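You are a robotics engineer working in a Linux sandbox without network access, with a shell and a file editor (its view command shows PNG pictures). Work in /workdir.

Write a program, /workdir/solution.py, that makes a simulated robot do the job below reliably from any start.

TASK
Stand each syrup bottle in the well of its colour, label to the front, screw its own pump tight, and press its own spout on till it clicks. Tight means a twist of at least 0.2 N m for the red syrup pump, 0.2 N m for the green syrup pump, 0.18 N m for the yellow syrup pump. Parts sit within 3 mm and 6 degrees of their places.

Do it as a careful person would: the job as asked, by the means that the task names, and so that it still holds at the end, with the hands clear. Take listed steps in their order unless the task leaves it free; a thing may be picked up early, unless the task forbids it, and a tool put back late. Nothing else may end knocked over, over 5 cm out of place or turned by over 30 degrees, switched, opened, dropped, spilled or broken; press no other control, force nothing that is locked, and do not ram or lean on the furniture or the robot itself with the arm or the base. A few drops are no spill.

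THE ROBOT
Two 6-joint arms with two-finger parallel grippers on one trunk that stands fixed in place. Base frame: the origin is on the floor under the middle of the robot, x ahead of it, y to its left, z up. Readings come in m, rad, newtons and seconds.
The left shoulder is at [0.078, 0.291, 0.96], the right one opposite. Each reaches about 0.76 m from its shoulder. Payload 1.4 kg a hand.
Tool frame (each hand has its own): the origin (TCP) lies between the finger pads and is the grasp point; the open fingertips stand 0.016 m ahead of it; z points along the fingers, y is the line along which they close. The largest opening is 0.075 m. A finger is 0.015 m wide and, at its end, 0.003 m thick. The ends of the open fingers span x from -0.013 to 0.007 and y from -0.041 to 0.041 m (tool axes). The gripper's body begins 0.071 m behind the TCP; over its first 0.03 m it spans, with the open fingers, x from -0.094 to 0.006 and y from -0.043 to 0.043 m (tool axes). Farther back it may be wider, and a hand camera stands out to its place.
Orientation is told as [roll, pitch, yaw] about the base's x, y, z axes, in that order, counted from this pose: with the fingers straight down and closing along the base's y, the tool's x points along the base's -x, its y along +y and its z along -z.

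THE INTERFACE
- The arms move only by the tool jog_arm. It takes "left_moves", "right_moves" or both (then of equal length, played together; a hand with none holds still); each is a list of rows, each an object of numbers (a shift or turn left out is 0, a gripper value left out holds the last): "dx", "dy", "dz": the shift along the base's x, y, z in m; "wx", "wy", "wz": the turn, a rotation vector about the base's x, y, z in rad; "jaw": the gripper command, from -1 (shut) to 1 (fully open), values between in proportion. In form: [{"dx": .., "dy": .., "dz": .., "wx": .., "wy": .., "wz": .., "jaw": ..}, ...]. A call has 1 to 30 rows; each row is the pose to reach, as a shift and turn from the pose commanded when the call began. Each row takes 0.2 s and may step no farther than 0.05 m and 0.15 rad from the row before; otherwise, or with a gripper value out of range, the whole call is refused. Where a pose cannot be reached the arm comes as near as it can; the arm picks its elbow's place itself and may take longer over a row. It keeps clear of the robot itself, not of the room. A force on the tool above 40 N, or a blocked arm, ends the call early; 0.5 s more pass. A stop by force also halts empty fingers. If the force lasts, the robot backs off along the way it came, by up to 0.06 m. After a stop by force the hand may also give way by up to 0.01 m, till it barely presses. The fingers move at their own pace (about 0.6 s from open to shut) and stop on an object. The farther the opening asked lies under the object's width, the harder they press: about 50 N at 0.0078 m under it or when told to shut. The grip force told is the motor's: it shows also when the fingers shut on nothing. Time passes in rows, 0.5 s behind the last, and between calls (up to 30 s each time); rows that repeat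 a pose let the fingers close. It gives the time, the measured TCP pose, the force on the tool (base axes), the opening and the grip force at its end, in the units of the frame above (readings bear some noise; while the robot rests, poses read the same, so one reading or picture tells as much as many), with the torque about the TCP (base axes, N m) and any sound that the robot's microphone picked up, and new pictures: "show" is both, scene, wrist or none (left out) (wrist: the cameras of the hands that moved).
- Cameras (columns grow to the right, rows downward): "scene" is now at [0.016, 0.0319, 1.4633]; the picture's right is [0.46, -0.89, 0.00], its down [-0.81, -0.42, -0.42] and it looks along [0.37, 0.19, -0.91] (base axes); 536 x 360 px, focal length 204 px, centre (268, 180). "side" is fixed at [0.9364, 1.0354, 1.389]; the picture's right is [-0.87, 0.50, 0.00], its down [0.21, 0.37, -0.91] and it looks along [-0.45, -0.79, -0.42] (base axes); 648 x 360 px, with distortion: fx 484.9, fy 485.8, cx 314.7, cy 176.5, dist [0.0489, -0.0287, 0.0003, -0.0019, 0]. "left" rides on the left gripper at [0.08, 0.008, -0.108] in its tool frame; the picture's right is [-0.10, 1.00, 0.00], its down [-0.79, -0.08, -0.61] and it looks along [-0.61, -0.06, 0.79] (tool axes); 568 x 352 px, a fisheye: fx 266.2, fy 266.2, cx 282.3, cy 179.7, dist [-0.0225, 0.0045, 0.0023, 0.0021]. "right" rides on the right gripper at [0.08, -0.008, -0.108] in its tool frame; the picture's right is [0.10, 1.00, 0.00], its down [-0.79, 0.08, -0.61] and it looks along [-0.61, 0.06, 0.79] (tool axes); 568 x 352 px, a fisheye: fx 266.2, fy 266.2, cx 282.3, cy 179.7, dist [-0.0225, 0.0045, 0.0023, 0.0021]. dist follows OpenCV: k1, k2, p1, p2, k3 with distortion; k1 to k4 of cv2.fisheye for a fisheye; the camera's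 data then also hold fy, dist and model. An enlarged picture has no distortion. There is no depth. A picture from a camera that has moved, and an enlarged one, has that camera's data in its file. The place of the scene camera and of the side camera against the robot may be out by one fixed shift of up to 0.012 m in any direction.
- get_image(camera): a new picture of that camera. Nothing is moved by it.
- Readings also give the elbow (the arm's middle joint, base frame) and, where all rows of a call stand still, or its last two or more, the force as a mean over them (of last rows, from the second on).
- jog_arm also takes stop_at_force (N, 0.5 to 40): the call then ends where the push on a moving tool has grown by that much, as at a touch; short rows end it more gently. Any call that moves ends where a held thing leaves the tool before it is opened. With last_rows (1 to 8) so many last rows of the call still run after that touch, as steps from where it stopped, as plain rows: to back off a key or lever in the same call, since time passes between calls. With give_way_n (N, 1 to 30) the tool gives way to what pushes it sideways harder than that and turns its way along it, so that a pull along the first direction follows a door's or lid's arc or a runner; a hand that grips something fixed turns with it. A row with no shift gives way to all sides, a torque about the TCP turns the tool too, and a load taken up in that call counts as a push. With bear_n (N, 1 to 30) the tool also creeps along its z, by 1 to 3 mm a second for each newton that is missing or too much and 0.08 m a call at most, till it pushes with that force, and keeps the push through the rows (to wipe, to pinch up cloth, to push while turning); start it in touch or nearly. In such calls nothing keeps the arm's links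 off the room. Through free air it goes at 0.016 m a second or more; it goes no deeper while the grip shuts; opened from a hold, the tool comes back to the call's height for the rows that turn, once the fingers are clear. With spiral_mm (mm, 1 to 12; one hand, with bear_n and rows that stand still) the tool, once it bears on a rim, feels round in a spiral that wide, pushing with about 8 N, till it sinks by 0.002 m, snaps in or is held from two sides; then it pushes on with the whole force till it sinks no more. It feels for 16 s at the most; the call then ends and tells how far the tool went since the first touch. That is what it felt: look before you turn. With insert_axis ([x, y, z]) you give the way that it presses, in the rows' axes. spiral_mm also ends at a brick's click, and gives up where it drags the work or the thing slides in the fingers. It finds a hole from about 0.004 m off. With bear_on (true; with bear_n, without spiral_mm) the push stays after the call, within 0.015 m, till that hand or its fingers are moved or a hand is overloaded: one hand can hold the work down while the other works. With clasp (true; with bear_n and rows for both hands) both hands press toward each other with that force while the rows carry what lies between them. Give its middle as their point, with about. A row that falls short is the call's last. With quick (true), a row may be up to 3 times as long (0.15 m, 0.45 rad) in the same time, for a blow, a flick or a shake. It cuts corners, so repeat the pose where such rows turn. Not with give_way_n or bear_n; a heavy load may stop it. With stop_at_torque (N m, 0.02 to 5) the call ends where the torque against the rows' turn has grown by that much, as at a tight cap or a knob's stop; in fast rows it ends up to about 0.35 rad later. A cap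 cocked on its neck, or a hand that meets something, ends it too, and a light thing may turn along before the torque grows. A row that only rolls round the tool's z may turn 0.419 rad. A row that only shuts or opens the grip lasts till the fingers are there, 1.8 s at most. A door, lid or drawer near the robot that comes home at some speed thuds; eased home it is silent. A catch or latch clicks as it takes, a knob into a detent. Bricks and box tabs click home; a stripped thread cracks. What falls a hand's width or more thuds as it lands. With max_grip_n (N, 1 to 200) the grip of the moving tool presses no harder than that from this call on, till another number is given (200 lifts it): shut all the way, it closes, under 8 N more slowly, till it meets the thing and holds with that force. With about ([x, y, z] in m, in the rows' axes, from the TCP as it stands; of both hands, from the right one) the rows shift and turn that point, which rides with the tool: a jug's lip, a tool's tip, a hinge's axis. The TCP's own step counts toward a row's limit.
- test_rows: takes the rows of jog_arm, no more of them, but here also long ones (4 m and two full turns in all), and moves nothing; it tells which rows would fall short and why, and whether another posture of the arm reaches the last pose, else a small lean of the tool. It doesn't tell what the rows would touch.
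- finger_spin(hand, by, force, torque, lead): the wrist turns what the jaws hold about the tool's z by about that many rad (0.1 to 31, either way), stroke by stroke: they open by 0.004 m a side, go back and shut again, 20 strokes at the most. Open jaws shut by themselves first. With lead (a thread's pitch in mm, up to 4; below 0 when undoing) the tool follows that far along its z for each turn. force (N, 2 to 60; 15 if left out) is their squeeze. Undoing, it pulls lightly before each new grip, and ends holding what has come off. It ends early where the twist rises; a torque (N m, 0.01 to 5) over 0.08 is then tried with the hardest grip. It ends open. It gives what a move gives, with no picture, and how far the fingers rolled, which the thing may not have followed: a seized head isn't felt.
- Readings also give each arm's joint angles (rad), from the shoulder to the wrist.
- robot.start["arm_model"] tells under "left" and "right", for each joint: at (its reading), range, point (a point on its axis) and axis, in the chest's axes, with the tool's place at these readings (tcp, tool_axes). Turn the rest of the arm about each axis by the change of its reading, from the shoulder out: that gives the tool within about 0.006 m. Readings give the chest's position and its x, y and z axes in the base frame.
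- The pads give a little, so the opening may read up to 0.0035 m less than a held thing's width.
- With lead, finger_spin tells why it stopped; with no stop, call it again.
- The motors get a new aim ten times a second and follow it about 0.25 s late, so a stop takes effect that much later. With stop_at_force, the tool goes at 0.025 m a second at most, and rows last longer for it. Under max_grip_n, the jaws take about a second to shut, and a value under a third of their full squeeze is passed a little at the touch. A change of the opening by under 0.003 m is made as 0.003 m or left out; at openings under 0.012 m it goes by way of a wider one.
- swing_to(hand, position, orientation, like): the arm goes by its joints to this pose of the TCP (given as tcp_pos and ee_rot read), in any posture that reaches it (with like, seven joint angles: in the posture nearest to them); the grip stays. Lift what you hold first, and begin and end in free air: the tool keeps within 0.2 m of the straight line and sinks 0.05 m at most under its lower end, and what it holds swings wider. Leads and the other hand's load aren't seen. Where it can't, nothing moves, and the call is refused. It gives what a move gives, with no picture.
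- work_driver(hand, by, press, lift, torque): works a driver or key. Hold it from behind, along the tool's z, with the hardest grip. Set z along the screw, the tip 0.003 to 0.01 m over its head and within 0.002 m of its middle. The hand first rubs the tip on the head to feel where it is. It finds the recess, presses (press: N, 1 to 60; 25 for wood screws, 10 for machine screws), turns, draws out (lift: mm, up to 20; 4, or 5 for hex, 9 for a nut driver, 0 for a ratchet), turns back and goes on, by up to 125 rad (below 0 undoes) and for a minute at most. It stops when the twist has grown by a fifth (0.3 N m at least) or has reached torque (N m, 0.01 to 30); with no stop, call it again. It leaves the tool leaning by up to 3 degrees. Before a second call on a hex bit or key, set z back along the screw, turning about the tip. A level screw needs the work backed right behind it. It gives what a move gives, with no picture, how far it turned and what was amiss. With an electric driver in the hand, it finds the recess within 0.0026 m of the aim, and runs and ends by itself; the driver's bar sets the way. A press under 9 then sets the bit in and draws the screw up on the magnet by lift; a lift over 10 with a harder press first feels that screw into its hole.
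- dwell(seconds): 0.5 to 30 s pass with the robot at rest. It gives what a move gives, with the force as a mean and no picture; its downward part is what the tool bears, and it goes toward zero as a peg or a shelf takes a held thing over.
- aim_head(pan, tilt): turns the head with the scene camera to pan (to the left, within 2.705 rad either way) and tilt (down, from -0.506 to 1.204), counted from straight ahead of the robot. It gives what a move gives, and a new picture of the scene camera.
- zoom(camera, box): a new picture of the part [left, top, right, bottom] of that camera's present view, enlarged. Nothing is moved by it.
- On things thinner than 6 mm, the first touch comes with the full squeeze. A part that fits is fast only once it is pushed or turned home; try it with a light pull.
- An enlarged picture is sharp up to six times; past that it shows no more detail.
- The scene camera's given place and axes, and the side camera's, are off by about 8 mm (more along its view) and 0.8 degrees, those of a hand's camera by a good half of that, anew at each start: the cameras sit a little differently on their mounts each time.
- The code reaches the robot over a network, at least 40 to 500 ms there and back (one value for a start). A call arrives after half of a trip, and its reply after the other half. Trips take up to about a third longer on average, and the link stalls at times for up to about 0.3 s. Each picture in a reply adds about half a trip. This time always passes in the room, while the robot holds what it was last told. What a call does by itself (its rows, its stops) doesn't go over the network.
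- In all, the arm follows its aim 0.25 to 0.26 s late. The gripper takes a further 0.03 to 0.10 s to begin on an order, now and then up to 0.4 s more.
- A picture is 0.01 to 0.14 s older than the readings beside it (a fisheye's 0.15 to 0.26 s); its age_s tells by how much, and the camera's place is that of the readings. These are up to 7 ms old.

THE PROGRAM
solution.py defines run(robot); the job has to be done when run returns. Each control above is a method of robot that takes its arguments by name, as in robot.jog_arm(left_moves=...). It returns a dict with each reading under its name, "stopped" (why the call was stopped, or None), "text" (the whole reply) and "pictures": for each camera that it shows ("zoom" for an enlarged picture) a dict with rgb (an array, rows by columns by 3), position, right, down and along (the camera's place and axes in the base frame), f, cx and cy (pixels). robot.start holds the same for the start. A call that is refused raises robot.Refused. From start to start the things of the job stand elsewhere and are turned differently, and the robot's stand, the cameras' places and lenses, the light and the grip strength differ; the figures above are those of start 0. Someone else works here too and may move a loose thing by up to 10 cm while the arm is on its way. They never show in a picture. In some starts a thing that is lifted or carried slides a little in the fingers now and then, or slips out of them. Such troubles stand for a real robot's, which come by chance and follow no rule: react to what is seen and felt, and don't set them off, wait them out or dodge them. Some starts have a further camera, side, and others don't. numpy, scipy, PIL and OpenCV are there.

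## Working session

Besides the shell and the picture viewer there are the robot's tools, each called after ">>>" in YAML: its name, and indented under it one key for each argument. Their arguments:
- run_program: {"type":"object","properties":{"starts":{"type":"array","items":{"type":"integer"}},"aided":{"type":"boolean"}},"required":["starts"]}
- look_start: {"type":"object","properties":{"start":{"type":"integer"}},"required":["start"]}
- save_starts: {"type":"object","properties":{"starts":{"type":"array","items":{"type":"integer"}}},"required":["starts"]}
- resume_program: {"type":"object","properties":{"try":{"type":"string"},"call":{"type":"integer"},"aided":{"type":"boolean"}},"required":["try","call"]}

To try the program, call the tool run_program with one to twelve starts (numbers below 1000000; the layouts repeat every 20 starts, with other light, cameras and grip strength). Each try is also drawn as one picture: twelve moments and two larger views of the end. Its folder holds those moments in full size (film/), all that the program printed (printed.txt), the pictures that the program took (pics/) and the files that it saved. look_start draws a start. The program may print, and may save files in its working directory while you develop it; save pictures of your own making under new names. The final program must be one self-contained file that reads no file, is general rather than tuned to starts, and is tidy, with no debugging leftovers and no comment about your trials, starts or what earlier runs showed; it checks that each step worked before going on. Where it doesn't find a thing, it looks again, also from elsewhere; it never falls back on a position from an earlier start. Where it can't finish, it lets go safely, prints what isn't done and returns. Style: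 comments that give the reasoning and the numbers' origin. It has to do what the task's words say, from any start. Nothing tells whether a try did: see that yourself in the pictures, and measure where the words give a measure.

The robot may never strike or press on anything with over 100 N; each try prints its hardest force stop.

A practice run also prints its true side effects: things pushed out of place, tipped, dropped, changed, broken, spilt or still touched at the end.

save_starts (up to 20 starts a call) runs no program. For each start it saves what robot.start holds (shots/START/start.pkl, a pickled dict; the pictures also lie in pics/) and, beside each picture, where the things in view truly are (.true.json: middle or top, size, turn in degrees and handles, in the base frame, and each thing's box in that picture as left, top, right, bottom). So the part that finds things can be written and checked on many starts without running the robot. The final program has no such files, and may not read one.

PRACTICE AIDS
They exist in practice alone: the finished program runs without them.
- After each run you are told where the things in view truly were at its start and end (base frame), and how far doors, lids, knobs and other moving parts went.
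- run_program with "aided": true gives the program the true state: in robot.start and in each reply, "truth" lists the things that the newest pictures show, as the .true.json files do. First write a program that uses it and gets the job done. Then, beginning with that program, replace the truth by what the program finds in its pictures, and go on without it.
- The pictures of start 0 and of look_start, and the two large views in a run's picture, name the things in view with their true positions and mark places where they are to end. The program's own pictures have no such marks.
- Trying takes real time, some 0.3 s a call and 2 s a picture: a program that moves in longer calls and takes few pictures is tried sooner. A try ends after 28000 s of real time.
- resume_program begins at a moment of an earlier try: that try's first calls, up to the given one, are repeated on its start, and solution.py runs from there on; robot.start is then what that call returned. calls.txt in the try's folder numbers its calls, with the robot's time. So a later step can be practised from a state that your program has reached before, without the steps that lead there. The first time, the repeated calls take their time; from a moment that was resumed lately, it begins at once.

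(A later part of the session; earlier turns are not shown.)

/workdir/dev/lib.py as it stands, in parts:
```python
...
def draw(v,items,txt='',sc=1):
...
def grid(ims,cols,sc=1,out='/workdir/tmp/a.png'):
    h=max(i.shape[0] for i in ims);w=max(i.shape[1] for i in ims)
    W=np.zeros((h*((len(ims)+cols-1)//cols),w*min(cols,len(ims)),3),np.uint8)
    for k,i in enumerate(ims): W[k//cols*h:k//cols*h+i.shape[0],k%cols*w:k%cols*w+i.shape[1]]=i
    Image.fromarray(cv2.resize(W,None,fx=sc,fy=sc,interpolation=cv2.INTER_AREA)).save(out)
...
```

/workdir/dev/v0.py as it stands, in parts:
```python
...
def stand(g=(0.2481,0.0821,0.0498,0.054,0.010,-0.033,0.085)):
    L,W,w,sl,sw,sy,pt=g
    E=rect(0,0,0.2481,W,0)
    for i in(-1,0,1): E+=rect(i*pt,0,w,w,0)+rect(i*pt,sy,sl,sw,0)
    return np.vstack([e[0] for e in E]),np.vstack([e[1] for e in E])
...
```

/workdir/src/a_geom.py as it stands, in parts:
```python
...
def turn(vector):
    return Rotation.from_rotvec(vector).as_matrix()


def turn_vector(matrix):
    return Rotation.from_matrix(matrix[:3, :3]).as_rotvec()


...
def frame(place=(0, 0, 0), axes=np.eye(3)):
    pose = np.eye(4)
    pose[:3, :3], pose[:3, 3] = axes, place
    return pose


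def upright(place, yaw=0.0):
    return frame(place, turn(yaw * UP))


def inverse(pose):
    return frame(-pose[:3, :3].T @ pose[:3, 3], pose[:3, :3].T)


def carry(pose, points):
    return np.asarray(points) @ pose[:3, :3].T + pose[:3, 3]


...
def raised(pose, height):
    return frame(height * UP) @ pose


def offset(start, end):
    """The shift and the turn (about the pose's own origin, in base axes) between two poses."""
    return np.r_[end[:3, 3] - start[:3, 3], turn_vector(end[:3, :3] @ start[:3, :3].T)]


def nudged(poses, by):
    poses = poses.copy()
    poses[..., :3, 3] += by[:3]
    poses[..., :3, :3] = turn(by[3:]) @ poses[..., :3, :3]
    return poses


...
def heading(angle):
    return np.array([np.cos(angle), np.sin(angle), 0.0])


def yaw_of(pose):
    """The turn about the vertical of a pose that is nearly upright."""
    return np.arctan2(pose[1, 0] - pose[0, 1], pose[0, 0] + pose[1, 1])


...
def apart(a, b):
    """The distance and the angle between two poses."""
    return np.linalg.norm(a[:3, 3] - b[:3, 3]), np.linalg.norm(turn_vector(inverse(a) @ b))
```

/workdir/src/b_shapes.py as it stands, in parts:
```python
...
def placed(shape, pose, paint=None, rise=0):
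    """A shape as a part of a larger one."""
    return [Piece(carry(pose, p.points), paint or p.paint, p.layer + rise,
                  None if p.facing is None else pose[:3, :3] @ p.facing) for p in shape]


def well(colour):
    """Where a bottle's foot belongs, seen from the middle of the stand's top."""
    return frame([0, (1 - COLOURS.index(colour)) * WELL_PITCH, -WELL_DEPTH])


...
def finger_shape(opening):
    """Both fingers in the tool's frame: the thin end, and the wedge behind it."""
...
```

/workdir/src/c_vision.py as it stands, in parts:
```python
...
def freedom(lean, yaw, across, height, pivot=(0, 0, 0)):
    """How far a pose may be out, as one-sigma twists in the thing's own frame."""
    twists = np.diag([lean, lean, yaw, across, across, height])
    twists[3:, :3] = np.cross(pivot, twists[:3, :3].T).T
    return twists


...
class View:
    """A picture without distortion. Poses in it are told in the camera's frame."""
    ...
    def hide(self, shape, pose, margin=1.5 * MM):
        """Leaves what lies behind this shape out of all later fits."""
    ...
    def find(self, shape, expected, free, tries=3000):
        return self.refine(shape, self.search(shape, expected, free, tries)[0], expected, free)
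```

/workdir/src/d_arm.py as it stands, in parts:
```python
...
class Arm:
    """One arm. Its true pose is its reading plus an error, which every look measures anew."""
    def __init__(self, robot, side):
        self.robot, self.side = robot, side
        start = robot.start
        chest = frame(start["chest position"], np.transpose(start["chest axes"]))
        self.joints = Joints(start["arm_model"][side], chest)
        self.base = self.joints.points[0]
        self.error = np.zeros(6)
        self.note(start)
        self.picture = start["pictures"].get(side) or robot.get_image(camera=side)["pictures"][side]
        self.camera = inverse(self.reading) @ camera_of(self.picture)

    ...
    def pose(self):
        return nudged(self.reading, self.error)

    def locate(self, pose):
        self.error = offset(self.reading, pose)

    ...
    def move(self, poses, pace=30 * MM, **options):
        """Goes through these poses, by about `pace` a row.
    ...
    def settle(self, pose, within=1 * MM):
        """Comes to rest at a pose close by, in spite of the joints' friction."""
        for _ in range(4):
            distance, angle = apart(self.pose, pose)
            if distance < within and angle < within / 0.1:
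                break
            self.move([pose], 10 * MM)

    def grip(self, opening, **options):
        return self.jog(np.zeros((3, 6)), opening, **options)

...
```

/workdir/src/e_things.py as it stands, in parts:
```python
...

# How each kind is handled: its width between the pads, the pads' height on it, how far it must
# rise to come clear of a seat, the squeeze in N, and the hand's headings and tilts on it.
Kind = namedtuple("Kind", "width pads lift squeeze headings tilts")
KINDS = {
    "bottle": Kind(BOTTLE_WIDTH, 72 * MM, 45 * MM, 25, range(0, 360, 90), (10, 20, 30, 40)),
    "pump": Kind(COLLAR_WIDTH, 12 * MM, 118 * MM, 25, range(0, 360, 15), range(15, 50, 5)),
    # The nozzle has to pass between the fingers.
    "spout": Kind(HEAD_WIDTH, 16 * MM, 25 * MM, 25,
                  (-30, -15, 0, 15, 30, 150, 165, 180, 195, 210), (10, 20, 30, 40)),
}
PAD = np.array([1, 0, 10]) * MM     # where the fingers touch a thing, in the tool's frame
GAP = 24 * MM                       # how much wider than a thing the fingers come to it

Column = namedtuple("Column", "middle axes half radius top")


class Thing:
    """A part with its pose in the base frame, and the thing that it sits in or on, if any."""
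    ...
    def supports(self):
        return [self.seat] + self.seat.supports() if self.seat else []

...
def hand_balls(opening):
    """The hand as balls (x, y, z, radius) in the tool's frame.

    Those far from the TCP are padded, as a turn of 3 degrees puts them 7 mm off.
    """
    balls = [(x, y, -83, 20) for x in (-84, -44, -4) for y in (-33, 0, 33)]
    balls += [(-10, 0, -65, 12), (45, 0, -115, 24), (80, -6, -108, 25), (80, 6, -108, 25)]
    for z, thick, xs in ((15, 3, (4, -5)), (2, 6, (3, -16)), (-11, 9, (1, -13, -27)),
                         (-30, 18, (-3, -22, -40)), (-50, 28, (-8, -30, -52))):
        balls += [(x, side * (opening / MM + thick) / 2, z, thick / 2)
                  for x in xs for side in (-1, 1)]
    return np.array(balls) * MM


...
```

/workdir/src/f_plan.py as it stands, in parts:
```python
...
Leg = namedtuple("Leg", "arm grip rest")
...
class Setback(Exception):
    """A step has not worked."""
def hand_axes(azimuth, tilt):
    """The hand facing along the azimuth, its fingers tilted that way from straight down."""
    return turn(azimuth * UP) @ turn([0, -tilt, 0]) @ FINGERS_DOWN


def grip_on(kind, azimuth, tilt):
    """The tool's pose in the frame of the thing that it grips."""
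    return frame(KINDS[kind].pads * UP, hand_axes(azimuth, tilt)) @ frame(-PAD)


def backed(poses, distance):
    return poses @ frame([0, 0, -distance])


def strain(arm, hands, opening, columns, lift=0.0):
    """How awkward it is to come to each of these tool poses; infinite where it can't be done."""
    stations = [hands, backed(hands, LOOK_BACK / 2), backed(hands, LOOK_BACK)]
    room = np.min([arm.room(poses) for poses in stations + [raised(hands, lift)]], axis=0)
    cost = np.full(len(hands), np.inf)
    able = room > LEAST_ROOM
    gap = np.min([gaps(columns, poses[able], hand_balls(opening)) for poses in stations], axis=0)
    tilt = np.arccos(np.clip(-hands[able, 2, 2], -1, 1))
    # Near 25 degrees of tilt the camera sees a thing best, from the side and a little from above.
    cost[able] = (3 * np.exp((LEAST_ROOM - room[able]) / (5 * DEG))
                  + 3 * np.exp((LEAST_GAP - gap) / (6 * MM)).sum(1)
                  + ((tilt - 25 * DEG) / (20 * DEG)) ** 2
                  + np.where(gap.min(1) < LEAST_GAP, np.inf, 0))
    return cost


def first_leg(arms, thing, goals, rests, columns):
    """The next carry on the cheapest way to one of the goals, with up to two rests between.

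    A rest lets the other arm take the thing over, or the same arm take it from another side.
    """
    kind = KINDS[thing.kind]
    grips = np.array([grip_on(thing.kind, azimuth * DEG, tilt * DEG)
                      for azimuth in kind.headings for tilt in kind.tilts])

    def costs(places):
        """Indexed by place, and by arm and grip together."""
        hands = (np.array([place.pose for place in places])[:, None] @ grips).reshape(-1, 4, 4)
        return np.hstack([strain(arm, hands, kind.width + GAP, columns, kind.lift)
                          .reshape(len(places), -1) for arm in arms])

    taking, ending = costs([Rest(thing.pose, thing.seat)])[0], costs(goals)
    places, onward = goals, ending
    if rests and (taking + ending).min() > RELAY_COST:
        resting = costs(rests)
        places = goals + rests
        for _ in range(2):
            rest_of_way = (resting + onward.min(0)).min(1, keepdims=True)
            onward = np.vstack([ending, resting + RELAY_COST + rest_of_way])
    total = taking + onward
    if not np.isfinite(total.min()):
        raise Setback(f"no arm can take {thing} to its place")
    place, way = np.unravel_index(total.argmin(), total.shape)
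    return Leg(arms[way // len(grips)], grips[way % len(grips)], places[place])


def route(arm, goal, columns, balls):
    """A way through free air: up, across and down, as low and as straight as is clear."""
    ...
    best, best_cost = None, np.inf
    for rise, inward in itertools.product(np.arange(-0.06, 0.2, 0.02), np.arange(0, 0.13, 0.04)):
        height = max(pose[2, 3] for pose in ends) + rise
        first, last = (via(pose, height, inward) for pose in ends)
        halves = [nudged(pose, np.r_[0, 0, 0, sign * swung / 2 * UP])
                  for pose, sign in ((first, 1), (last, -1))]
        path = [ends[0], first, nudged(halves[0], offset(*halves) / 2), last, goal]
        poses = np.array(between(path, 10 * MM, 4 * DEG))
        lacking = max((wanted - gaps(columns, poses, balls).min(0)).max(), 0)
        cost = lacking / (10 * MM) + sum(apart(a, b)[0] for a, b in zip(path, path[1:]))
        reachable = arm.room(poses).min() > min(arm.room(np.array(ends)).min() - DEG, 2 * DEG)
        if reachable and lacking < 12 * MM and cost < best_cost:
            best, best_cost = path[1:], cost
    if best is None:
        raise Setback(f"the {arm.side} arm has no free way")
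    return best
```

View /workdir/tmp/a.png

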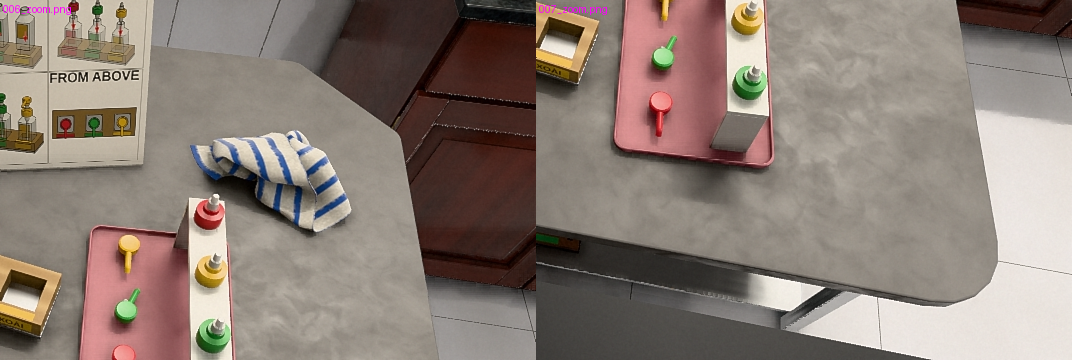

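```bash
cd /workdir; python3 - <<'E'
s=open('src/e_things.py').read()
a=s.index('# How each kind'); b=s.index('Column = ')
s=s[:a]+'''# How each kind is handled: its width between the pads, the pads' height on it, how far it must
# rise to come clear of a seat, and the hand's headings, tilts and sideways leans on it in degrees.
Kind = namedtuple("Kind", "width pads lift headings tilts leans")
KINDS = {
    "bottle": Kind(BOTTLE_WIDTH, 72 * MM, 45 * MM, range(0, 360, 90), (10, 20, 30, 40), (0,)),
    "pump": Kind(COLLAR_WIDTH, 12 * MM, 118 * MM, range(0, 360, 15), range(15, 50, 5), (0,)),
    # The nozzle has to pass between the fingers. A hand that leans can take a spout from close
    # beside the rack; the light spout then squares itself to the pads.
    "spout": Kind(HEAD_WIDTH, 16 * MM, 25 * MM, (-40, -20, 0, 20, 40, 145, 160, 180, 200, 215),
                  (0, 10, 20, 30, 40), (0, -5, 5, -10, 10)),
}
PAD = np.array([1, 0, 10]) * MM     # where the fingers touch a thing, in the tool's frame
GAP = 16 * MM                       # how much wider than a thing the fingers come to it

'''+s[b:]
s=s.replace('''    Those far from the TCP are padded, as a turn of 3 degrees puts them 7 mm off.
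    """
    balls = [(x, y, -83, 20) for x in (-84, -44, -4) for y in (-33, 0, 33)]''','''    Those far from the TCP are padded by some 5 mm, which a turn of 2 degrees makes there.
    """
    balls = [(x, y, z, 15) for x in (-84, -57, -31, -4) for y in (-33, 0, 33) for z in (-81, -105)]''')
s=s.replace("(-30, 18, (-3, -22, -40)), (-50, 28, (-8, -30, -52))","(-30, 17, (-3, -22, -40)), (-50, 26, (-8, -30, -52))")
open('src/e_things.py','w').write(s)
s=open('src/f_plan.py').read()
s=s.replace('''def grip_on(kind, azimuth, tilt):
    """The tool's pose in the frame of the thing that it grips."""
    return frame(KINDS[kind].pads * UP, hand_axes(azimuth, tilt)) @ frame(-PAD)
''','''def grip_on(kind, azimuth, tilt, lean=0.0):
    """The tool's pose in the frame of the thing that it grips."""
    axes = turn(lean * heading(azimuth)) @ hand_axes(azimuth, tilt)
    return frame(KINDS[kind].pads * UP, axes) @ frame(-PAD)
''')
s=s.replace('stations + [raised(hands, lift)]','stations + [frame(lift * UP) @ hands]')
a=s.index('    grips = np.array([grip_on'); b=s.index('    places, onward = goals, ending')
s=s[:a]+'''    ways = list(itertools.product(kind.headings, kind.tilts))
    grips = np.array([[grip_on(thing.kind, *np.radians([*way, lean])) for way in ways]
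                      for lean in kind.leans])

    def costs(poses, choices):
        """Indexed by pose, and by arm and way together."""
        hands = (np.array(poses)[:, None] @ choices).reshape(-1, 4, 4)
        return np.hstack([strain(arm, hands, kind.width + GAP, columns, kind.lift)
                          .reshape(len(poses), -1) for arm in arms])

    leaning = np.vstack([costs([thing.pose], choices) + abs(lean) / 4
                         for lean, choices in zip(kind.leans, grips)])
    taking, ending = leaning.min(0), costs([goal.pose for goal in goals], grips[0])
'''+s[b:]
s=s.replace("resting = costs(rests)","resting = costs([rest.pose for rest in rests], grips[0])")
s=s.replace("return Leg(arms[way // len(grips)], grips[way % len(grips)], places[place])","""grip = grips[leaning[:, way].argmin(), way % len(ways)]
    return Leg(arms[way // len(ways)], grip, places[place])""")
open('src/f_plan.py','w').write(s)
E
cd dev; python3 t10.py
```

```text
0 r:L20 g:L20 y:L20 r:R25L25 g:R40 y:R25 r:L30 g:L40 y:L40 1.3s
1 r:L20 g:L20 y:L20 r:R45 g:L30 y:R30 r:L21 g:L22 y:L30 0.8s
2 r:L30 g:L20 y:L30 r:R30L30 g:R40 y:R25 r:L30 g:L40 y:R40 1.0s
3 r:L30 g:L20 y:L30 r:R45 g:R30 y:R25 r:L40 g:R30L30 y:R22 5.1s
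4 r:L30 g:L20 y:L30 r:R35L35 g:L40 y:R35 r:L30 g:L30 y:R40 1.0s/workdir/dev/t10.py:40: RuntimeWarning: invalid value encountered in arccos
  txt+=leg.arm.side[0].upper()+'%d'%round(np.arccos(-leg.grip[2,2])/DEG)
Traceback (most recent call last):
  File "/workdir/dev/t10.py", line 40, in <module>
    txt+=leg.arm.side[0].upper()+'%d'%round(np.arccos(-leg.grip[2,2])/DEG)
                                      ~~~~~^^^^^^^^^^^^^^^^^^^^^^^^^^^^^^^
ValueError: cannot convert float NaN to integer
```

```bash
cd /workdir; sed -i 's/np.arccos(-leg.grip\[2,2\])/np.arccos(min(1,-leg.grip[2,2]))/' dev/t10.py
cat > src/g_hands.py <<'E'
# ---------------------------------------------------------------- looking, taking and carrying

GOOD = 0.5      # the share of an outline that must lie on edges for a thing to count as found
SQUEEZE = 25    # N


class Lost(Setback):
    """A thing is not where it was thought to be."""


def level(pose):
    return upright(pose[:3, 3], yaw_of(pose))


class Hands:
    def __init__(self, robot):
        self.robot = robot
        self.arms = [Arm(robot, side) for side in ("left", "right")]
        self.things = []

    def columns(self, but=None):
        return [c for thing in self.things if thing is not but for c in thing.columns()]

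    def travel(self, arm, goal, **options):
        balls = hand_balls(max(arm.opening, options.get("opening", 0)))
        if arm.load:
            points = carry(arm.hold, arm.load.points[::6])
            balls = np.vstack([balls, np.c_[points, np.zeros(len(points))]])
        reply = arm.move(route(arm, goal, self.columns(arm.load), balls), **options)
        if reply["stopped"]:
            raise Setback(f"the {arm.side} arm was stopped: {reply['stopped']}")

    def park(self, arm):
        side = np.sign(arm.base[1])
        home = frame([0.22, 0.5 * side, 1.0], hand_axes(40 * DEG * side, 15 * DEG))
        if apart(arm.pose, home)[0] > 0.05:
            self.travel(arm, home, pace=45 * MM)

    def calibrate(self, arm):
        """Finds how the hand's camera sits, from where it sees its own fingers."""
        side = np.sign(arm.base[1])
        arm.move([frame([0.34, 0.28 * side, 0.98], hand_axes(0, 5 * DEG))])
        expected = inverse(arm.camera)
        fits = []
        for opening in (60 * MM, 40 * MM):
            arm.grip(opening)
            shape = finger_shape(arm.opening)
            view = arm.view(carry(arm.pose, np.vstack([p.points for p in shape[::2]])), 14 * MM)
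            fits.append(view.find(shape, expected,
                                  freedom(0.4 * DEG, 0.4 * DEG, 4 * MM, 4 * MM, arm.camera[:3, 3])))
        arm.camera = inverse(nudged(fits[0].pose, offset(fits[0].pose, fits[1].pose) / 2))

    def fit(self, view, eye, thing, free, tries=3000):
        """Fits a thing where a camera at `eye` expects it, less what other things hide of it."""
        shape = thing.shape
        distance = np.linalg.norm(carry(thing.pose, thing.points.mean(0)) - eye[:3, 3])
        for other in self.things:
            nearer = np.linalg.norm(carry(other.pose, other.points) - eye[:3, 3], axis=1).min()
            held = any(other is arm.load for arm in self.arms)
            if not held and other is not thing and other not in thing.supports() and (
                    thing in other.supports() or nearer < distance and other.kind != "stand"):
                shape += placed(other.shape, inverse(thing.pose) @ other.pose, "cover", 5)
        return view.find(shape, inverse(eye) @ thing.pose, free, tries)

    def check_load(self, arm, view):
        """Measures how the load lies in the fingers, and masks it in the picture."""
        load = arm.load
        free = freedom(2.5 * DEG, 2.5 * DEG * (load.kind != "pump"), 2 * MM, 2.5 * MM,
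                       KINDS[load.kind].pads * UP)
        fit = view.find(load.shape, inverse(arm.camera) @ arm.hold, free)
        if fit.score < GOOD:
            raise Setback(f"{load} is not seen in the fingers")
        arm.hold = arm.camera @ fit.pose
        view.hide(load.shape, fit.pose)

    def look(self, arm, thing, first=False):
        """Measures where the hand is against a thing, and how its load lies."""
        base = ([thing] + thing.supports())[-1]
        guide = base if base.kind == "stand" and (first or thing.kind == "bottle") else thing
        points = [carry(t.pose, t.points) for t in (thing, guide)]
        if arm.load:
            points.append(carry(arm.pose @ arm.hold, arm.load.points))
        view = arm.view(np.vstack(points), (35 if first else 18) * MM)
        view.hide(finger_shape(arm.opening), inverse(arm.camera))
        if arm.load:
            self.check_load(arm, view)
        keyed, middle = guide.kind != "pump", guide.points.mean(0)
        if first:
            fit = self.fit(view, arm.pose @ arm.camera, guide,
                           freedom(2.5 * DEG, 4 * DEG * keyed, 11 * MM, 8 * MM, middle), 12000)
        else:
            fit = self.fit(view, arm.pose @ arm.camera, guide,
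                           freedom(0.6 * DEG, 1.5 * DEG * keyed, 2.5 * MM, 2.5 * MM, middle))
        if fit.score < GOOD:
            raise Lost(f"{guide} is not where it was")
        eye = guide.pose @ inverse(fit.pose)
        arm.locate(eye @ inverse(arm.camera))
        if guide is not thing:
            # The stand has told where the hand is; a thing in it has a little play of its own.
            fit = self.fit(view, eye, thing, freedom(
                0.5 * DEG, DEG * (thing.kind != "pump"), 1.2 * MM,
                (0.5 if thing.kind == "bottle" else 4) * MM, thing.points.mean(0)))
            if fit.score < GOOD:
                raise Lost(f"{thing} is not seen in the stand")
            thing.pose = level(eye @ fit.pose)

    def approach(self, arm, thing, grip):
        """Brings the open fingers to either side of a thing, looking twice on the way."""
        for other in self.arms:
            if other is not arm:
                self.park(other)
        self.travel(arm, backed(thing.pose @ grip, LOOK_BACK), opening=KINDS[thing.kind].width + GAP)
        self.look(arm, thing, first=True)
        arm.move([backed(thing.pose @ grip, LOOK_BACK / 2)], 15 * MM)
        self.look(arm, thing)
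        for distance in (10 * MM, 0):
            if arm.move([backed(thing.pose @ grip, distance)], 10 * MM, stop_at_force=12)["stopped"]:
                raise Lost(f"the fingers met something on the way to {thing}")
        self.look(arm, thing)
        arm.settle(thing.pose @ grip)

    def take(self, arm, thing, grip):
        kind = KINDS[thing.kind]
        self.approach(arm, thing, grip)
        hold = inverse(arm.pose) @ thing.pose
        arm.grip(0, max_grip_n=SQUEEZE)
        if abs(arm.opening - kind.width) > 4 * MM:
            raise Setback(f"the fingers have missed {thing}")
        arm.load, arm.hold, thing.seat = thing, hold, None
        arm.move([raised(arm.pose, kind.lift)], 10 * MM)
        view = arm.view(carry(arm.pose @ hold, thing.points), 18 * MM)
        view.hide(finger_shape(arm.opening), inverse(arm.camera))
        self.check_load(arm, view)

    def let_go(self, arm, seat):
        thing = arm.load
        thing.pose, thing.seat, arm.load = level(arm.pose @ arm.hold), seat, None
        arm.grip(KINDS[thing.kind].width + GAP)
        arm.move([backed(arm.pose, LOOK_BACK)], 15 * MM)

    def line_up(self, arm, rest, entry):
        """Brings the load to just over its seat, which it enters at `entry` above its place."""
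        def over(height):
            return raised(rest.pose, entry + height) @ inverse(arm.hold)

        self.travel(arm, over(25 * MM))
        self.look(arm, rest.seat, first=True)
        arm.move([over(12 * MM)], 8 * MM)
        self.look(arm, rest.seat)
        arm.move([over(6 * MM)], 8 * MM)
        self.look(arm, rest.seat)
        arm.move([over(3 * MM)], 8 * MM)
E
python3 - <<'E'
s=open('/workdir/src/d_arm.py').read()
s=s.replace("        self.error = np.zeros(6)\n","        self.error = np.zeros(6)\n        self.load = self.hold = None    # the thing in the fingers, and its pose in the tool's frame\n")
open('/workdir/src/d_arm.py','w').write(s)
E
cat > dev/harness.py <<'E'


# ======== development harness (not part of the final program)
import pickle, time, traceback, os, sys
from PIL import Image
np.set_printoptions(precision=2, suppress=True, linewidth=200)
LOG = open("log.txt", "w")
TRUTH = {}
N = [0]
def log(*a): print(*a, file=LOG, flush=True)
class Spy:
    def __init__(s, robot):
        s.r = robot; s.start = robot.start; s.Refused = robot.Refused; s.t = 0
        for t in s.start.get("truth") or []: TRUTH[t["name"]] = t
    def __getattr__(s, name):
        def call(**k):
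            r = getattr(s.r, name)(**k); N[0] += 1; s.t = r.get("time_s", s.t); s.last = r
            for t in r.get("truth") or []: TRUTH[t["name"]] = t
            for h in ("left", "right"):
                if h + "_moves" in k:
                    rows = k[h + "_moves"]
                    log(f"  #{N[0]} t{s.t:.0f} {h[0]} n{len(rows)} to", np.array([rows[-1][x] for x in ("dx","dy","dz")]) * 1e3, np.array([rows[-1][x] for x in ("wx","wy","wz")]) / DEG,
                        {a: b for a, b in k.items() if "moves" not in a} or "", "at", np.array(r[h + "_tcp_pos"]) * 1e3, "w%.1f" % (r[h + "_grip_width"] * 1e3), "F", r[h + "_force"], "T", r[h + "_ft_torque"], r["stopped"] or "",
                        {a: b for a, b in r.items() if "sound" in a or "heard" in a} or "")
            return r
        return call
FITS = []
_find = View.find
def find_(self, shape, expected, free, tries=3000):
    t0 = time.process_time(); f = _find(self, shape, expected, free, tries)
    who = sys._getframe(1); name = who.f_code.co_name + " " + str(who.f_locals.get("thing") or who.f_locals.get("load") or "")
    d = inverse(expected) @ f.pose if f.pose is not None else np.eye(4)
    log(f"  fit{len(FITS)} #{N[0]} {name} f{self.focal:.0f} score {f.score:.2f} shown {f.shown:.2f} d", d[:3, 3] * 1e3, turn_vector(d) / DEG, "%.2fs" % (time.process_time() - t0))
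    FITS.append((N[0], name, [tuple(p) for p in shape], expected, free, tries, tuple(f), np.packbits(self.open)))
    PICS[N[0]] = self.picture_
    return f
PICS = {}
_init = View.__init__
def init_(self, picture):
    _init(self, picture); self.picture_ = dict(picture, rgb=cv2.imencode(".png", picture["rgb"])[1])
View.find, View.__init__ = find_, init_
def true_pose(t):
    n = t['name']; c = np.array(t['centre']); y = (t['yaw'] + 90) * DEG
    if 'stand' in n: return upright([c[0], c[1], 0.767], y)
    if 'bottle' in n: return upright(c - [0, 0, 0.06], y)
    if 'spout' in n: return upright(c - [0, 0, 0.011] + 0.0145 * heading(y), y)
    return upright(c + [0, 0, 0.026], y)
def true_things():
    th = {}
    for n, t in TRUTH.items():
        c = n.split()[0]
        if 'stand' in n: th['stand'] = Thing('stand', None, true_pose(t))
        elif 'tray' not in n:
            k = n.split()[-1]; th[k, c] = Thing(k, c, true_pose(t))
    d = th['pump', 'red'].pose[:3, 3] - th['pump', 'green'].pose[:3, 3]
    th['rack'] = Thing('rack', None, upright(th['pump', 'yellow'].pose[:3, 3], np.arctan2(d[1], d[0])))
    for c in COLOURS: th['pump', c].seat = th['rack']
    return th
def tell(word):
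    for n, t in TRUTH.items():
        if word in n: log("  TRUE", n, t["centre"], t["yaw"], t["tilt"], t.get("foot_top_z"))
_run = globals().get("experiment") or run
def run(robot):
    try: _run(Spy(robot))
    except Exception:
        log(traceback.format_exc()); print("CRASH", traceback.format_exc()[-300:])
    finally: pickle.dump((FITS, PICS), open("fits.pkl", "wb"))
E
cat > dev/build.sh <<'E'
#!/bin/bash
# build.sh [experiment file] : solution.py with the harness
cd /workdir
python3 - "$@" <<'P'
import glob,sys
s="\n\n".join(open(f).read() for f in sorted(glob.glob('src/[a-y]_*.py')))
for a in sys.argv[1:]:
    if a!='final': s+="\n\n"+open('dev/'+a).read()
if 'final' not in sys.argv: s+=open('dev/harness.py').read()
open('solution.py','w').write(s); compile(s,'solution.py','exec')
P
E
chmod +x dev/build.sh
cat > dev/fv.py <<'E'
# fv.py RUN fit indices... : draws the fits
from lib import *
import sys
def load(run): return pickle.load(open(glob.glob(f'/workdir/runs/{run}*/fits.pkl')[0],'rb'))
def view_of(F,P,i):
    n,name,sh,E,free,tries,f,op=F[i]; p=dict(P[n]); p['rgb']=cv2.imdecode(p['rgb'],1); v=View(p); v.open=np.unpackbits(op)[:v.open.size].reshape(v.open.shape)
    return v,name,[Piece(*x) for x in sh],E,free,tries,Fit(*f)
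if __name__=='__main__':
    F,P=load(sys.argv[1]); ims=[]; a=sys.argv[2:]; idx=[]
    for x in a: idx+=list(range(int(x.split('-')[0]),int(x.split('-')[-1])+1))
    for i in idx:
        if i>=len(F): break
        v,name,sh,E,free,tries,f=view_of(F,P,i)
        ims.append(draw(v,[(sh,f.pose if f.pose is not None else E)],f'{i} {name} {f.score:.2f}'))
    n=len(ims); grid(ims,min(n,3) if n<=6 else 4,1 if n<=3 else 0.8 if n<=6 else 0.62)
E
cat > dev/x1.py <<'E'
def experiment(robot):
    H=Hands(robot); 
    for arm in H.arms:
        H.calibrate(arm); H.park(arm)
    robot.aim_head(pan=0.2,tilt=1.0)
    th=true_things(); H.things=list(th.values()); stand=th['stand']
    for c in ('yellow','green'):
        b=th['bottle',c]
        leg=first_leg(H.arms,b,[Rest(stand.pose@well(c),stand)],[],H.columns(b)); arm=leg.arm
        H.take(arm,b,leg.grip)
        H.line_up(arm,leg.rest,WELL_DEPTH)
        log('off',(inverse(leg.rest.pose)@arm.pose@arm.hold)[:3,3]*1e3,turn_vector(inverse(leg.rest.pose)@arm.pose@arm.hold)/DEG)
        for h in (25,10,-5):
            r=arm.move([raised(leg.rest.pose,h*MM)@inverse(arm.hold)],4*MM,stop_at_force=10)
            log('off',(inverse(leg.rest.pose)@arm.pose@arm.hold)[:3,3]*1e3,turn_vector(inverse(leg.rest.pose)@arm.pose@arm.hold)/DEG)
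            if r['stopped']: log(r['text']); break
        H.let_go(arm,stand); b.pose=leg.rest.pose
        H.look(arm,b,first=True); tell(c+' syrup bottle'); log((inverse(leg.rest.pose)@b.pose)[:3,3]*1e3)
    c='yellow'; p=th['pump',c]; b=th['bottle',c]
    leg=first_leg(H.arms,p,[Rest(b.pose@upright(0.112*UP,y*DEG),b) for y in range(0,360,15)],[],H.columns(p)); arm=leg.arm
    H.take(arm,p,leg.grip)
    H.line_up(arm,leg.rest,0.103)
    for h in (60,35,15,8,4,0,-4,-8,-12):
        r=arm.move([raised(leg.rest.pose,h*MM)@inverse(arm.hold)],8*MM if h>10 else 2*MM,stop_at_force=8)
        if h in (35,15): H.look(arm,b)
        log('off',(inverse(leg.rest.pose)@arm.pose@arm.hold)[:3,3]*1e3,turn_vector(inverse(leg.rest.pose)@arm.pose@arm.hold)/DEG)
        if r['stopped']: break
    H.let_go(arm,b)
    H.look(arm,p,first=True); tell('yellow syrup'); log((inverse(b.pose)@p.pose)[:3,3]*1e3)
E
dev/build.sh x1.py
```

```text
(no output)
```

>>> run_program:
  starts: [0]
  aided: true

```text
start 0: the program ran to its end; ended at 5 s after 5 calls; force stops 0; side effects: none; picture: runs/010_start0/film.png
truly, at the start (base frame, m): syrup stand middle [0.437, 0.131, 0.749], turned -140.0 degrees; red syrup bottle middle [0.436, 0.424, 0.794], turned -83.0 degrees; green syrup bottle middle [0.531, 0.356, 0.794], turned -83.0 degrees; yellow syrup bottle middle [0.363, 0.334, 0.794], turned -83.0 degrees; red syrup pump middle [0.532, -0.193, 0.807], turned -90.0 degrees; red pump spout middle [0.36, -0.108, 0.745], turned -90.0 degrees; green syrup pump middle [0.362, -0.192, 0.807], turned -90.0 degrees; green pump spout middle [0.473, -0.108, 0.745], turned 173.0 degrees; yellow syrup pump middle [0.447, -0.192, 0.807], turned -90.0 degrees; yellow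 pump spout middle [0.53, -0.109, 0.745], turned -90.0 degrees; syrup bottle tray middle [0.442, 0.384, 0.735], turned -83.0 degrees; syrup pump tray middle [0.448, -0.15, 0.781], turned -90.0 degrees
truly, at the end (base frame, m): syrup stand middle [0.437, 0.131, 0.749], turned -140.0 degrees; red syrup bottle middle [0.436, 0.424, 0.794], turned -83.0 degrees; green syrup bottle middle [0.531, 0.356, 0.794], turned -83.0 degrees; yellow syrup bottle middle [0.363, 0.334, 0.794], turned -83.0 degrees; red syrup pump middle [0.532, -0.193, 0.807], turned -90.0 degrees; red pump spout middle [0.36, -0.108, 0.745], turned -90.0 degrees; green syrup pump middle [0.362, -0.192, 0.807], turned -90.0 degrees; green pump spout middle [0.473, -0.108, 0.745], turned 173.0 degrees; yellow syrup pump middle [0.447, -0.192, 0.807], turned -90.0 degrees; yellow pump spout middle [0.53, -0.109, 0.745], turned -90.0 degrees; syrup bottle tray middle [0.442, 0.384, 0.735], turned -83.0 degrees; syrup pump tray middle [0.448, -0.15, 0.781], turned -90.0 degrees
CRASH ^^
    return umr_maximum(a, axis, None, out, keepdims, initial, where)
ValueError: zero-size array to reduction operation maximum which has no identity
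```

```bash
cd /workdir; sed -i 's/lacking = max((wanted - gaps(columns, poses, balls).min(0)).max(), 0)/lacking = (wanted - gaps(columns, poses, balls).min(0)).max(initial=0)/' src/f_plan.py; dev/build.sh x1.py; cat runs/010_start0/log.txt | head -12
```

```text
  #1 t2 l n5 to [ 46.7 119.9   2.1] [ 0.61 -4.89  0.54]  at [337.5 277.7 981.2] w75.0 F [-0.5, -0.8, 0.4] T [-0.05, 0.02, 0.01]  
  #2 t3 l n3 to [0. 0. 0.] [0. 0. 0.]  at [338.4 278.9 981.2] w60.1 F [-1.0, -0.7, -0.6] T [-0.03, 0.0, 0.02]  
  fit0 #3 calibrate  f659 score 0.92 shown 0.55 d [-3.62  3.14  2.09] [-0.05 -0.3  -0.47] 0.11s
  #4 t4 l n3 to [0. 0. 0.] [0. 0. 0.]  at [338.9 279.4 981.1] w40.0 F [-1.2, 0.5, 0.0] T [-0.01, -0.01, 0.03]  
  fit1 #5 calibrate  f827 score 0.99 shown 0.49 d [-3.53  3.16  2.  ] [-0.08 -0.28 -0.49] 0.11s
Traceback (most recent call last):
  File "solution.py", line 1085, in run
    try: _run(Spy(robot))
         ~~~~^^^^^^^^^^^^
  File "solution.py", line 996, in experiment
    H.calibrate(arm); H.park(arm)
                      ~~~~~~^^^^^
```

>>> run_program:
  starts: [0]
  aided: true

```text
start 0: the program ran to its end; ended at 17 s after 13 calls; force stops 0; side effects: none; picture: runs/011_start0/film.png
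truly, at the start (base frame, m): syrup stand middle [0.437, 0.131, 0.749], turned -140.0 degrees; red syrup bottle middle [0.436, 0.424, 0.794], turned -83.0 degrees; green syrup bottle middle [0.531, 0.356, 0.794], turned -83.0 degrees; yellow syrup bottle middle [0.363, 0.334, 0.794], turned -83.0 degrees; red syrup pump middle [0.532, -0.193, 0.807], turned -90.0 degrees; red pump spout middle [0.36, -0.108, 0.745], turned -90.0 degrees; green syrup pump middle [0.362, -0.192, 0.807], turned -90.0 degrees; green pump spout middle [0.473, -0.108, 0.745], turned 173.0 degrees; yellow syrup pump middle [0.447, -0.192, 0.807], turned -90.0 degrees; yellow pump spout middle [0.53, -0.109, 0.745], turned -90.0 degrees; syrup bottle tray middle [0.442, 0.384, 0.735], turned -83.0 degrees; syrup pump tray middle [0.448, -0.15, 0.781], turned -90.0 degrees
truly, at the end (base frame, m): syrup stand middle [0.437, 0.131, 0.749], turned -140.0 degrees; red syrup bottle middle [0.436, 0.424, 0.794], turned -83.0 degrees; green syrup bottle middle [0.531, 0.356, 0.794], turned -83.0 degrees; yellow syrup bottle middle [0.363, 0.334, 0.794], turned -83.0 degrees; red syrup pump middle [0.532, -0.193, 0.807], turned -90.0 degrees; red pump spout middle [0.36, -0.108, 0.745], turned -90.0 degrees; green syrup pump middle [0.362, -0.192, 0.807], turned -90.0 degrees; green pump spout middle [0.473, -0.108, 0.745], turned 173.0 degrees; yellow syrup pump middle [0.447, -0.192, 0.807], turned -90.0 degrees; yellow pump spout middle [0.53, -0.109, 0.745], turned -90.0 degrees; syrup bottle tray middle [0.442, 0.384, 0.735], turned -83.0 degrees
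CRASH it()[-1]; th[k, c] = Thing(k, c, true_pose(t))
                                              ~~~~~~~~~^^^
  File "solution.py", line 1064, in true_pose
    n = t['name']; c = np.array(t['centre']); y = (t['yaw'] + 90) * DEG
                                                   ~^^^^^^^
KeyError: 'yaw'
```

```bash
cd /workdir; sed -i "s/        elif 'tray' not in n:/        elif n.split()[-1] in KINDS:/" dev/harness.py; dev/build.sh x1.py
```

```text
(no output)
```

>>> run_program:
  starts: [0]
  aided: true

```text
start 0: the program ran to its end; ended at 62 s after 52 calls; force stops 0; side effects: syrup bottle green is still touched; picture: runs/012_start0/film.png
truly, at the start (base frame, m): syrup stand middle [0.437, 0.131, 0.749], turned -140.0 degrees; red syrup bottle middle [0.436, 0.424, 0.794], turned -83.0 degrees; green syrup bottle middle [0.531, 0.356, 0.794], turned -83.0 degrees; yellow syrup bottle middle [0.363, 0.334, 0.794], turned -83.0 degrees; red syrup pump middle [0.532, -0.193, 0.807], turned -90.0 degrees; red pump spout middle [0.36, -0.108, 0.745], turned -90.0 degrees; green syrup pump middle [0.362, -0.192, 0.807], turned -90.0 degrees; green pump spout middle [0.473, -0.108, 0.745], turned 173.0 degrees; yellow syrup pump middle [0.447, -0.192, 0.807], turned -90.0 degrees; yellow pump spout middle [0.53, -0.109, 0.745], turned -90.0 degrees; syrup bottle tray middle [0.442, 0.384, 0.735], turned -83.0 degrees; syrup pump tray middle [0.448, -0.15, 0.781], turned -90.0 degrees
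truly, at the end (base frame, m): syrup stand middle [0.437, 0.131, 0.749], turned -140.0 degrees; red syrup bottle middle [0.436, 0.424, 0.794], turned -83.0 degrees; green syrup bottle middle [0.541, 0.356, 0.794], turned -81.0 degrees; yellow syrup bottle middle [0.371, 0.075, 0.799], turned -140.0 degrees; red syrup pump middle [0.532, -0.193, 0.807], turned -90.0 degrees; red pump spout middle [0.36, -0.108, 0.745], turned -90.0 degrees; green syrup pump middle [0.362, -0.192, 0.807], turned -90.0 degrees; green pump spout middle [0.473, -0.108, 0.745], turned 173.0 degrees; yellow syrup pump middle [0.447, -0.192, 0.807], turned -90.0 degrees; yellow pump spout middle [0.53, -0.109, 0.745], turned -90.0 degrees; syrup bottle tray middle [0.442, 0.384, 0.735], turned -83.0 degrees; small yellow t-shirt middle [0.737, 0.498, 0.764], its own corners (two of the hem, then the upper outer ends) [[0.667, 0.498, 0.732], [0.724, 0.498, 0.731], [0.765, 0.405, 0.731], [0.677, 0.58, 0.735]], the middle of its top edge [0.828, 0.492, 0.732], 21% lying open; syrup bar leaflet middle [0.774, 0.134, 0.863], turned -95.0 degrees
CRASH rip)
    ~~~~~~^^^^^^^^^^^^^^^^
  File "solution.py", line 971, in take
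    self.check_load(arm, view)
    ~~~~~~~~~~~~~~~^^^^^^^^^^^
  File "solution.py", line 910, in check_load
    raise Setback(f"{load} is not seen in the fingers")
<run_path>.Setback: the green bottle is not seen in the fingers
```

```bash
cd /workdir; cut -c1-230 runs/012_start0/log.txt | sed -n '6,200p'
```

```text
  #6 t7 l n8 to [-118.9  220.6   18.9] [ 3.84 -9.97 39.63]  at [218.6 496.8 998.3] w40.0 F [-0.4, -1.3, -1.4] T [0.02, 0.03, 0.02]  
  #7 t9 r n7 to [ 76.  179.7   2.7] [ 0.26 -5.12  0.53]  at [ 339.4 -279.8  979.2] w75.0 F [-1.7, 0.1, -1.2] T [0.04, -0.03, -0.01]  
  #8 t11 r n3 to [0. 0. 0.] [0. 0. 0.]  at [ 339.9 -279.7  979.3] w60.1 F [-0.8, -0.4, 0.4] T [0.0, 0.0, -0.02]  
  fit2 #9 calibrate  f663 score 0.94 shown 0.51 d [ 1.67  0.9  -1.71] [-0.05  0.11 -0.49] 0.10s
  #10 t13 r n3 to [0. 0. 0.] [0. 0. 0.]  at [ 340.  -279.6  979.6] w40.0 F [-0.9, -1.0, -1.2] T [-0.03, -0.02, 0.03]  
  fit3 #11 calibrate  f838 score 0.98 shown 0.47 d [ 1.67  0.81 -1.63] [-0.2   0.11 -0.67] 0.09s
  #12 t15 r n8 to [-120.  -220.4   20.4] [ -3.88  -9.9  -40.22]  at [ 215.1 -500.   998.5] w40.0 F [-1.0, 1.1, 0.4] T [0.0, 0.01, 0.0]  
  #14 t20 l n11 to [ 111.39 -166.85  -97.99] [  1.53  -5.3  -33.48]  at [326.2 332.2 900.4] w64.0 F [0.1, -0.3, 0.9] T [-0.01, 0.01, 0.01]  
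  fit4 #15 fit the yellow bottle f616 score 1.00 shown 1.00 d [-15.71  -3.84 -11.05] [0.22 5.56 0.53] 0.21s
  #16 t22 l n4 to [ 20.97  -4.97 -50.53] [0.56 5.26 1.8 ]  at [348.4 327.5 850.8] w64.0 F [-1.0, 0.9, -0.8] T [-0.02, 0.03, -0.02]  
  fit5 #17 fit the yellow bottle f637 score 1.00 shown 1.00 d [3.01 2.03 1.27] [ 0.34 -0.37  0.09] 0.13s
  #18 t24 l n4 to [ 12.69   2.7  -32.68] [-0.08  0.08  0.42] {'stop_at_force': 12} at [362.  329.6 818.4] w64.0 F [-0.4, 0.3, 0.6] T [0.01, 0.02, -0.04]  
  #19 t25 l n2 to [ 2.49  1.02 -9.68] [-0.06  0.37 -0.37] {'stop_at_force': 12} at [365.2 331.7 808.6] w64.0 F [0.0, -0.2, 1.2] T [-0.01, -0.01, 0.02]  
  fit6 #20 fit the yellow bottle f485 score 1.00 shown 0.99 d [-1.66  1.7   0.21] [-0.22  0.12  0.25] 0.12s
  #21 t26 l n1 to [-2.43  0.74  0.33] [-0.18  0.18 -0.43]  at [365.3 333.1 808.3] w64.0 F [-0.1, 0.6, 0.0] T [-0.02, -0.02, 0.04]  
  #22 t27 l n1 to [-2.53 -0.66  0.63] [-0.2   0.3  -0.43]  at [362.  333.1 807.7] w64.0 F [1.0, -0.4, -0.9] T [0.01, -0.01, 0.0]  
  #23 t28 l n1 to [ 0.77 -0.66  1.23] [-0.26 -0.06  0.06]  at [364.9 333.5 809. ] w64.0 F [-1.0, -0.2, -0.6] T [0.02, -0.03, 0.01]  
  #24 t29 l n1 to [-2.13 -1.06 -0.07] [-0.25  0.29 -0.04]  at [363.6 332.2 809.2] w64.0 F [1.3, 0.8, 0.2] T [0.06, -0.03, 0.02]  
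  #25 t31 l n3 to [0. 0. 0.] [0. 0. 0.] {'max_grip_n': 25} at [362.9 331.2 809.3] w47.7 F [-0.2, -0.6, 0.3] T [0.01, -0.03, -0.01]  
  #26 t32 l n5 to [ 0.  0. 45.] [-0.  0. -0.]  at [364.2 331.  852.8] w47.7 F [-0.6, -0.2, -1.4] T [-0.01, -0.03, 0.03]  
  fit7 #27 check_load the yellow bottle f486 score 1.00 shown 0.87 d [ 0.22 -0.87  0.63] [-0.35 -0.23 -0.48] 0.12s
  #28 t36 l n12 to [   8.92 -254.66   13.78] [ -4.76  -0.57 -56.2 ]  at [373.2  76.  868.2] w47.7 F [-1.3, 0.1, -1.2] T [0.02, 0.0, 0.05]  
  fit8 #29 check_load the yellow bottle f340 score 1.00 shown 0.86 d [-0.08 -0.86  0.  ] [-0.58  0.07 -0.62] 0.11s
  fit9 #29 fit the stand f340 score 0.78 shown 0.66 d [-9.05 12.3   4.81] [ 2.28  2.12 -0.71] 0.29s
  #30 t38 l n3 to [  1.99  10.39 -13.85] [ 3.43 -0.4  -0.8 ]  at [372.4  84.1 857. ] w47.7 F [0.0, 0.1, 0.5] T [-0.02, 0.0, 0.0]  
  fit10 #31 check_load the yellow bottle f375 score 1.00 shown 0.86 d [-0.01  0.19 -0.01] [ 0.16  0.03 -0.  ] 0.12s
  fit11 #31 fit the stand f375 score 0.79 shown 0.68 d [-0.78  2.01  1.18] [ 0.33 -0.06  0.16] 0.16s
  #32 t39 l n2 to [ 3.52  3.76 -7.98] [ 0.94 -1.04  0.49]  at [373.7  89.6 848.3] w47.7 F [-0.2, -0.9, 0.2] T [0.02, 0.04, 0.0]  
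  fit12 #33 check_load the yellow bottle f375 score 1.00 shown 0.86 d [ 0.21 -0.1   0.12] [-0.02 -0.22 -0.18] 0.11s
  fit13 #33 fit the stand f375 score 0.75 shown 0.68 d [ 1.23 -0.27 -0.1 ] [-0.12 -0.17  0.15] 0.16s
  #34 t40 l n1 to [ 3.03 -2.75 -2.33] [-0.52 -0.67  0.41]  at [376.6  87.9 844.9] w47.7 F [-0.2, -0.5, -0.2] T [0.0, 0.0, 0.03]  
off [-1.27  0.77 34.92] [ 0.14  0.27 -0.32]
  #35 t42 l n3 to [ 0.13 -1.05 -9.93] [-0.27 -0.09  0.33] {'stop_at_force': 10} at [377.6  86.7 843. ] w47.7 F [-1.2, 0.7, -0.5] T [0.01, 0.04, 0.03] stopped in row 3 (left hand): the force on the tool changed by as much as was as
off [ 1.18  1.09 33.04] [ 0.38 -0.35 -0.37]
time_s: 41.8
left_tcp_pos: [0.3776, 0.0867, 0.843]
left_ee_rot: [-0.01, -0.262, -0.852]
left_force: [-1.2, 0.7, -0.5]
left_ft_torque: [0.01, 0.04, 0.03]
left_grip_width: 0.0477
left_gripper_force: 25.4
left_joint angles: [0.586, 0.459, 0.0, 1.801, 0.63, 1.492, -0.257]
left_elbow: [0.174, 0.2241, 1.197]
right_tcp_pos: [0.2165, -0.5016, 0.9991]
right_ee_rot: [-0.011, -0.26, -0.71]
right_force: [0.3, -0.1, 1.5]
right_ft_torque: [0.0, 0.01, -0.02]
right_grip_width: 0.04
right_gripper_force: 0.1
right_joint angles: [-0.904, -0.136, 0.0, 1.862, 1.157, 1.531, -0.187]
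right_elbow: [0.0501, -0.288, 1.2218]
left joints allow a turn about the tool's z of: [1.745, -2.443]
chest position: [-0.0, 0.0002, 0.96]
chest axes: [[1.0, 0.0, 0.0], [0.0, 1.0, 0.0], [0.0, 0.0, 1.0]]
head pan, tilt: [0.201, 1.002]
stopped in row 3 (left hand): the force on the tool changed by as much as was asked; the commanded pose now lies on the row's line, as far along as the tool got
  #36 t43 l n3 to [0. 0. 0.] [0. 0. 0.]  at [377.5  87.  842.8] w63.8 F [-0.2, -1.2, 0.7] T [-0.01, 0.03, -0.04]  
  #37 t45 l n7 to [-21.53  22.32  84.49] [0. 0. 0.]  at [360.  106.1 925.6] w63.8 F [-0.7, 0.8, -0.1] T [-0.02, -0.01, 0.01]  
  fit14 #38 fit the stand f411 score 0.86 shown 0.99 d [-4.18 -1.1   0.65] [-0.37  0.45 -0.12] 0.32s
  fit15 #38 fit the yellow bottle f411 score 0.98 shown 1.00 d [ 2.77 -0.77  0.51] [ 0.04  0.02 -0.06] 0.11s
  TRUE yellow syrup bottle [0.371, 0.075, 0.799] -140.0 0 [0.739, 0.859]
[ 2.77 -0.77  0.51]
  #39 t49 l n12 to [125.98 255.44 -36.42] [  0.31 -10.51  54.97]  at [479.7 365.6 892.5] w63.8 F [-2.4, -0.4, 0.0] T [-0.01, 0.0, -0.05]  
  fit16 #40 fit the green bottle f606 score 1.00 shown 1.00 d [ -2.55 -24.58  -5.06] [-3.15  0.45  0.56] 0.24s
  #41 t51 l n4 to [ 29.09 -17.23 -48.31] [-3.26 -1.32  1.79]  at [507.9 349.1 842.7] w63.8 F [-1.3, -0.5, 0.1] T [0.02, 0.02, -0.02]  
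  fit17 #42 fit the green bottle f600 score 1.00 shown 1.00 d [ 2.52 -1.39 -0.54] [-0.36 -0.32 -0.1 ] 0.14s
  #43 t53 l n4 to [ 20.17   1.03 -29.54] [-0.97 -0.92 -0.35] {'stop_at_force': 12} at [530.8 350.2 813. ] w63.8 F [-2.5, 0.0, 0.3] T [-0.01, 0.05, -0.01]  
  #44 t54 l n1 to [ 2.24  0.54 -8.5 ] [-0.13  0.29 -0.35] {'stop_at_force': 12} at [533.6 350.1 806. ] w63.8 F [0.1, 0.5, 0.7] T [0.0, 0.05, -0.01]  
  fit18 #45 fit the green bottle f460 score 1.00 shown 0.96 d [-1.15  3.45  0.23] [ 0.08  0.19 -0.18] 0.15s
  #46 t55 l n1 to [-1.86  3.86 -1.26] [ 0.22  0.82 -0.42]  at [535.3 352.6 805. ] w63.8 F [-1.8, -0.6, 0.1] T [0.0, -0.01, 0.0]  
  #47 t56 l n1 to [-3.56  1.36 -0.26] [ 0.32  0.84 -0.37]  at [533.  353.7 805.1] w63.8 F [-2.2, -0.2, 0.3] T [-0.03, -0.03, -0.01]  
  #48 t57 l n1 to [-1.26  0.26 -0.36] [0.06 0.11 0.03]  at [531.2 353.7 803.9] w63.8 F [1.5, -0.5, 0.2] T [-0.02, -0.01, 0.03]  
  #49 t58 l n1 to [0.54 0.26 0.84] [-0.01 -0.19  0.1 ]  at [530.7 354.6 803.6] w63.8 F [-1.6, -0.9, 0.2] T [0.02, -0.04, 0.05]  
  #50 t60 l n3 to [0. 0. 0.] [0. 0. 0.] {'max_grip_n': 25} at [531.3 354.8 804.6] w47.5 F [0.1, -0.4, 1.1] T [-0.01, -0.03, 0.0]  
  #51 t62 l n5 to [ 0.  0. 45.] [ 0.  0. -0.]  at [531.1 355.2 845.3] w33.0 F [1.5, 0.3, -0.8] T [-0.02, -0.03, 0.0] stopped in row 5 (left hand): the held thing left the tool; the commanded pose is now the measured one 
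  fit19 #52 check_load the green bottle f467 score 0.17 shown 0.83 d [ 8.14 -1.56 -4.23] [-0.84 -1.46  0.93] 0.11s
Traceback (most recent call last):
  File "solution.py", line 1085, in run
    try: _run(Spy(robot))
         ~~~~^^^^^^^^^^^^
  File "solution.py", line 1002, in experiment
    H.take(arm,b,leg.grip)
    ~~~~~~^^^^^^^^^^^^^^^^
  File "solution.py", line 971, in take
    self.check_load(arm, view)
    ~~~~~~~~~~~~~~~^^^^^^^^^^^
  File "solution.py", line 910, in check_load
    raise Setback(f"{load} is not seen in the fingers")
<run_path>.Setback: the green bottle is not seen in the fingers
```

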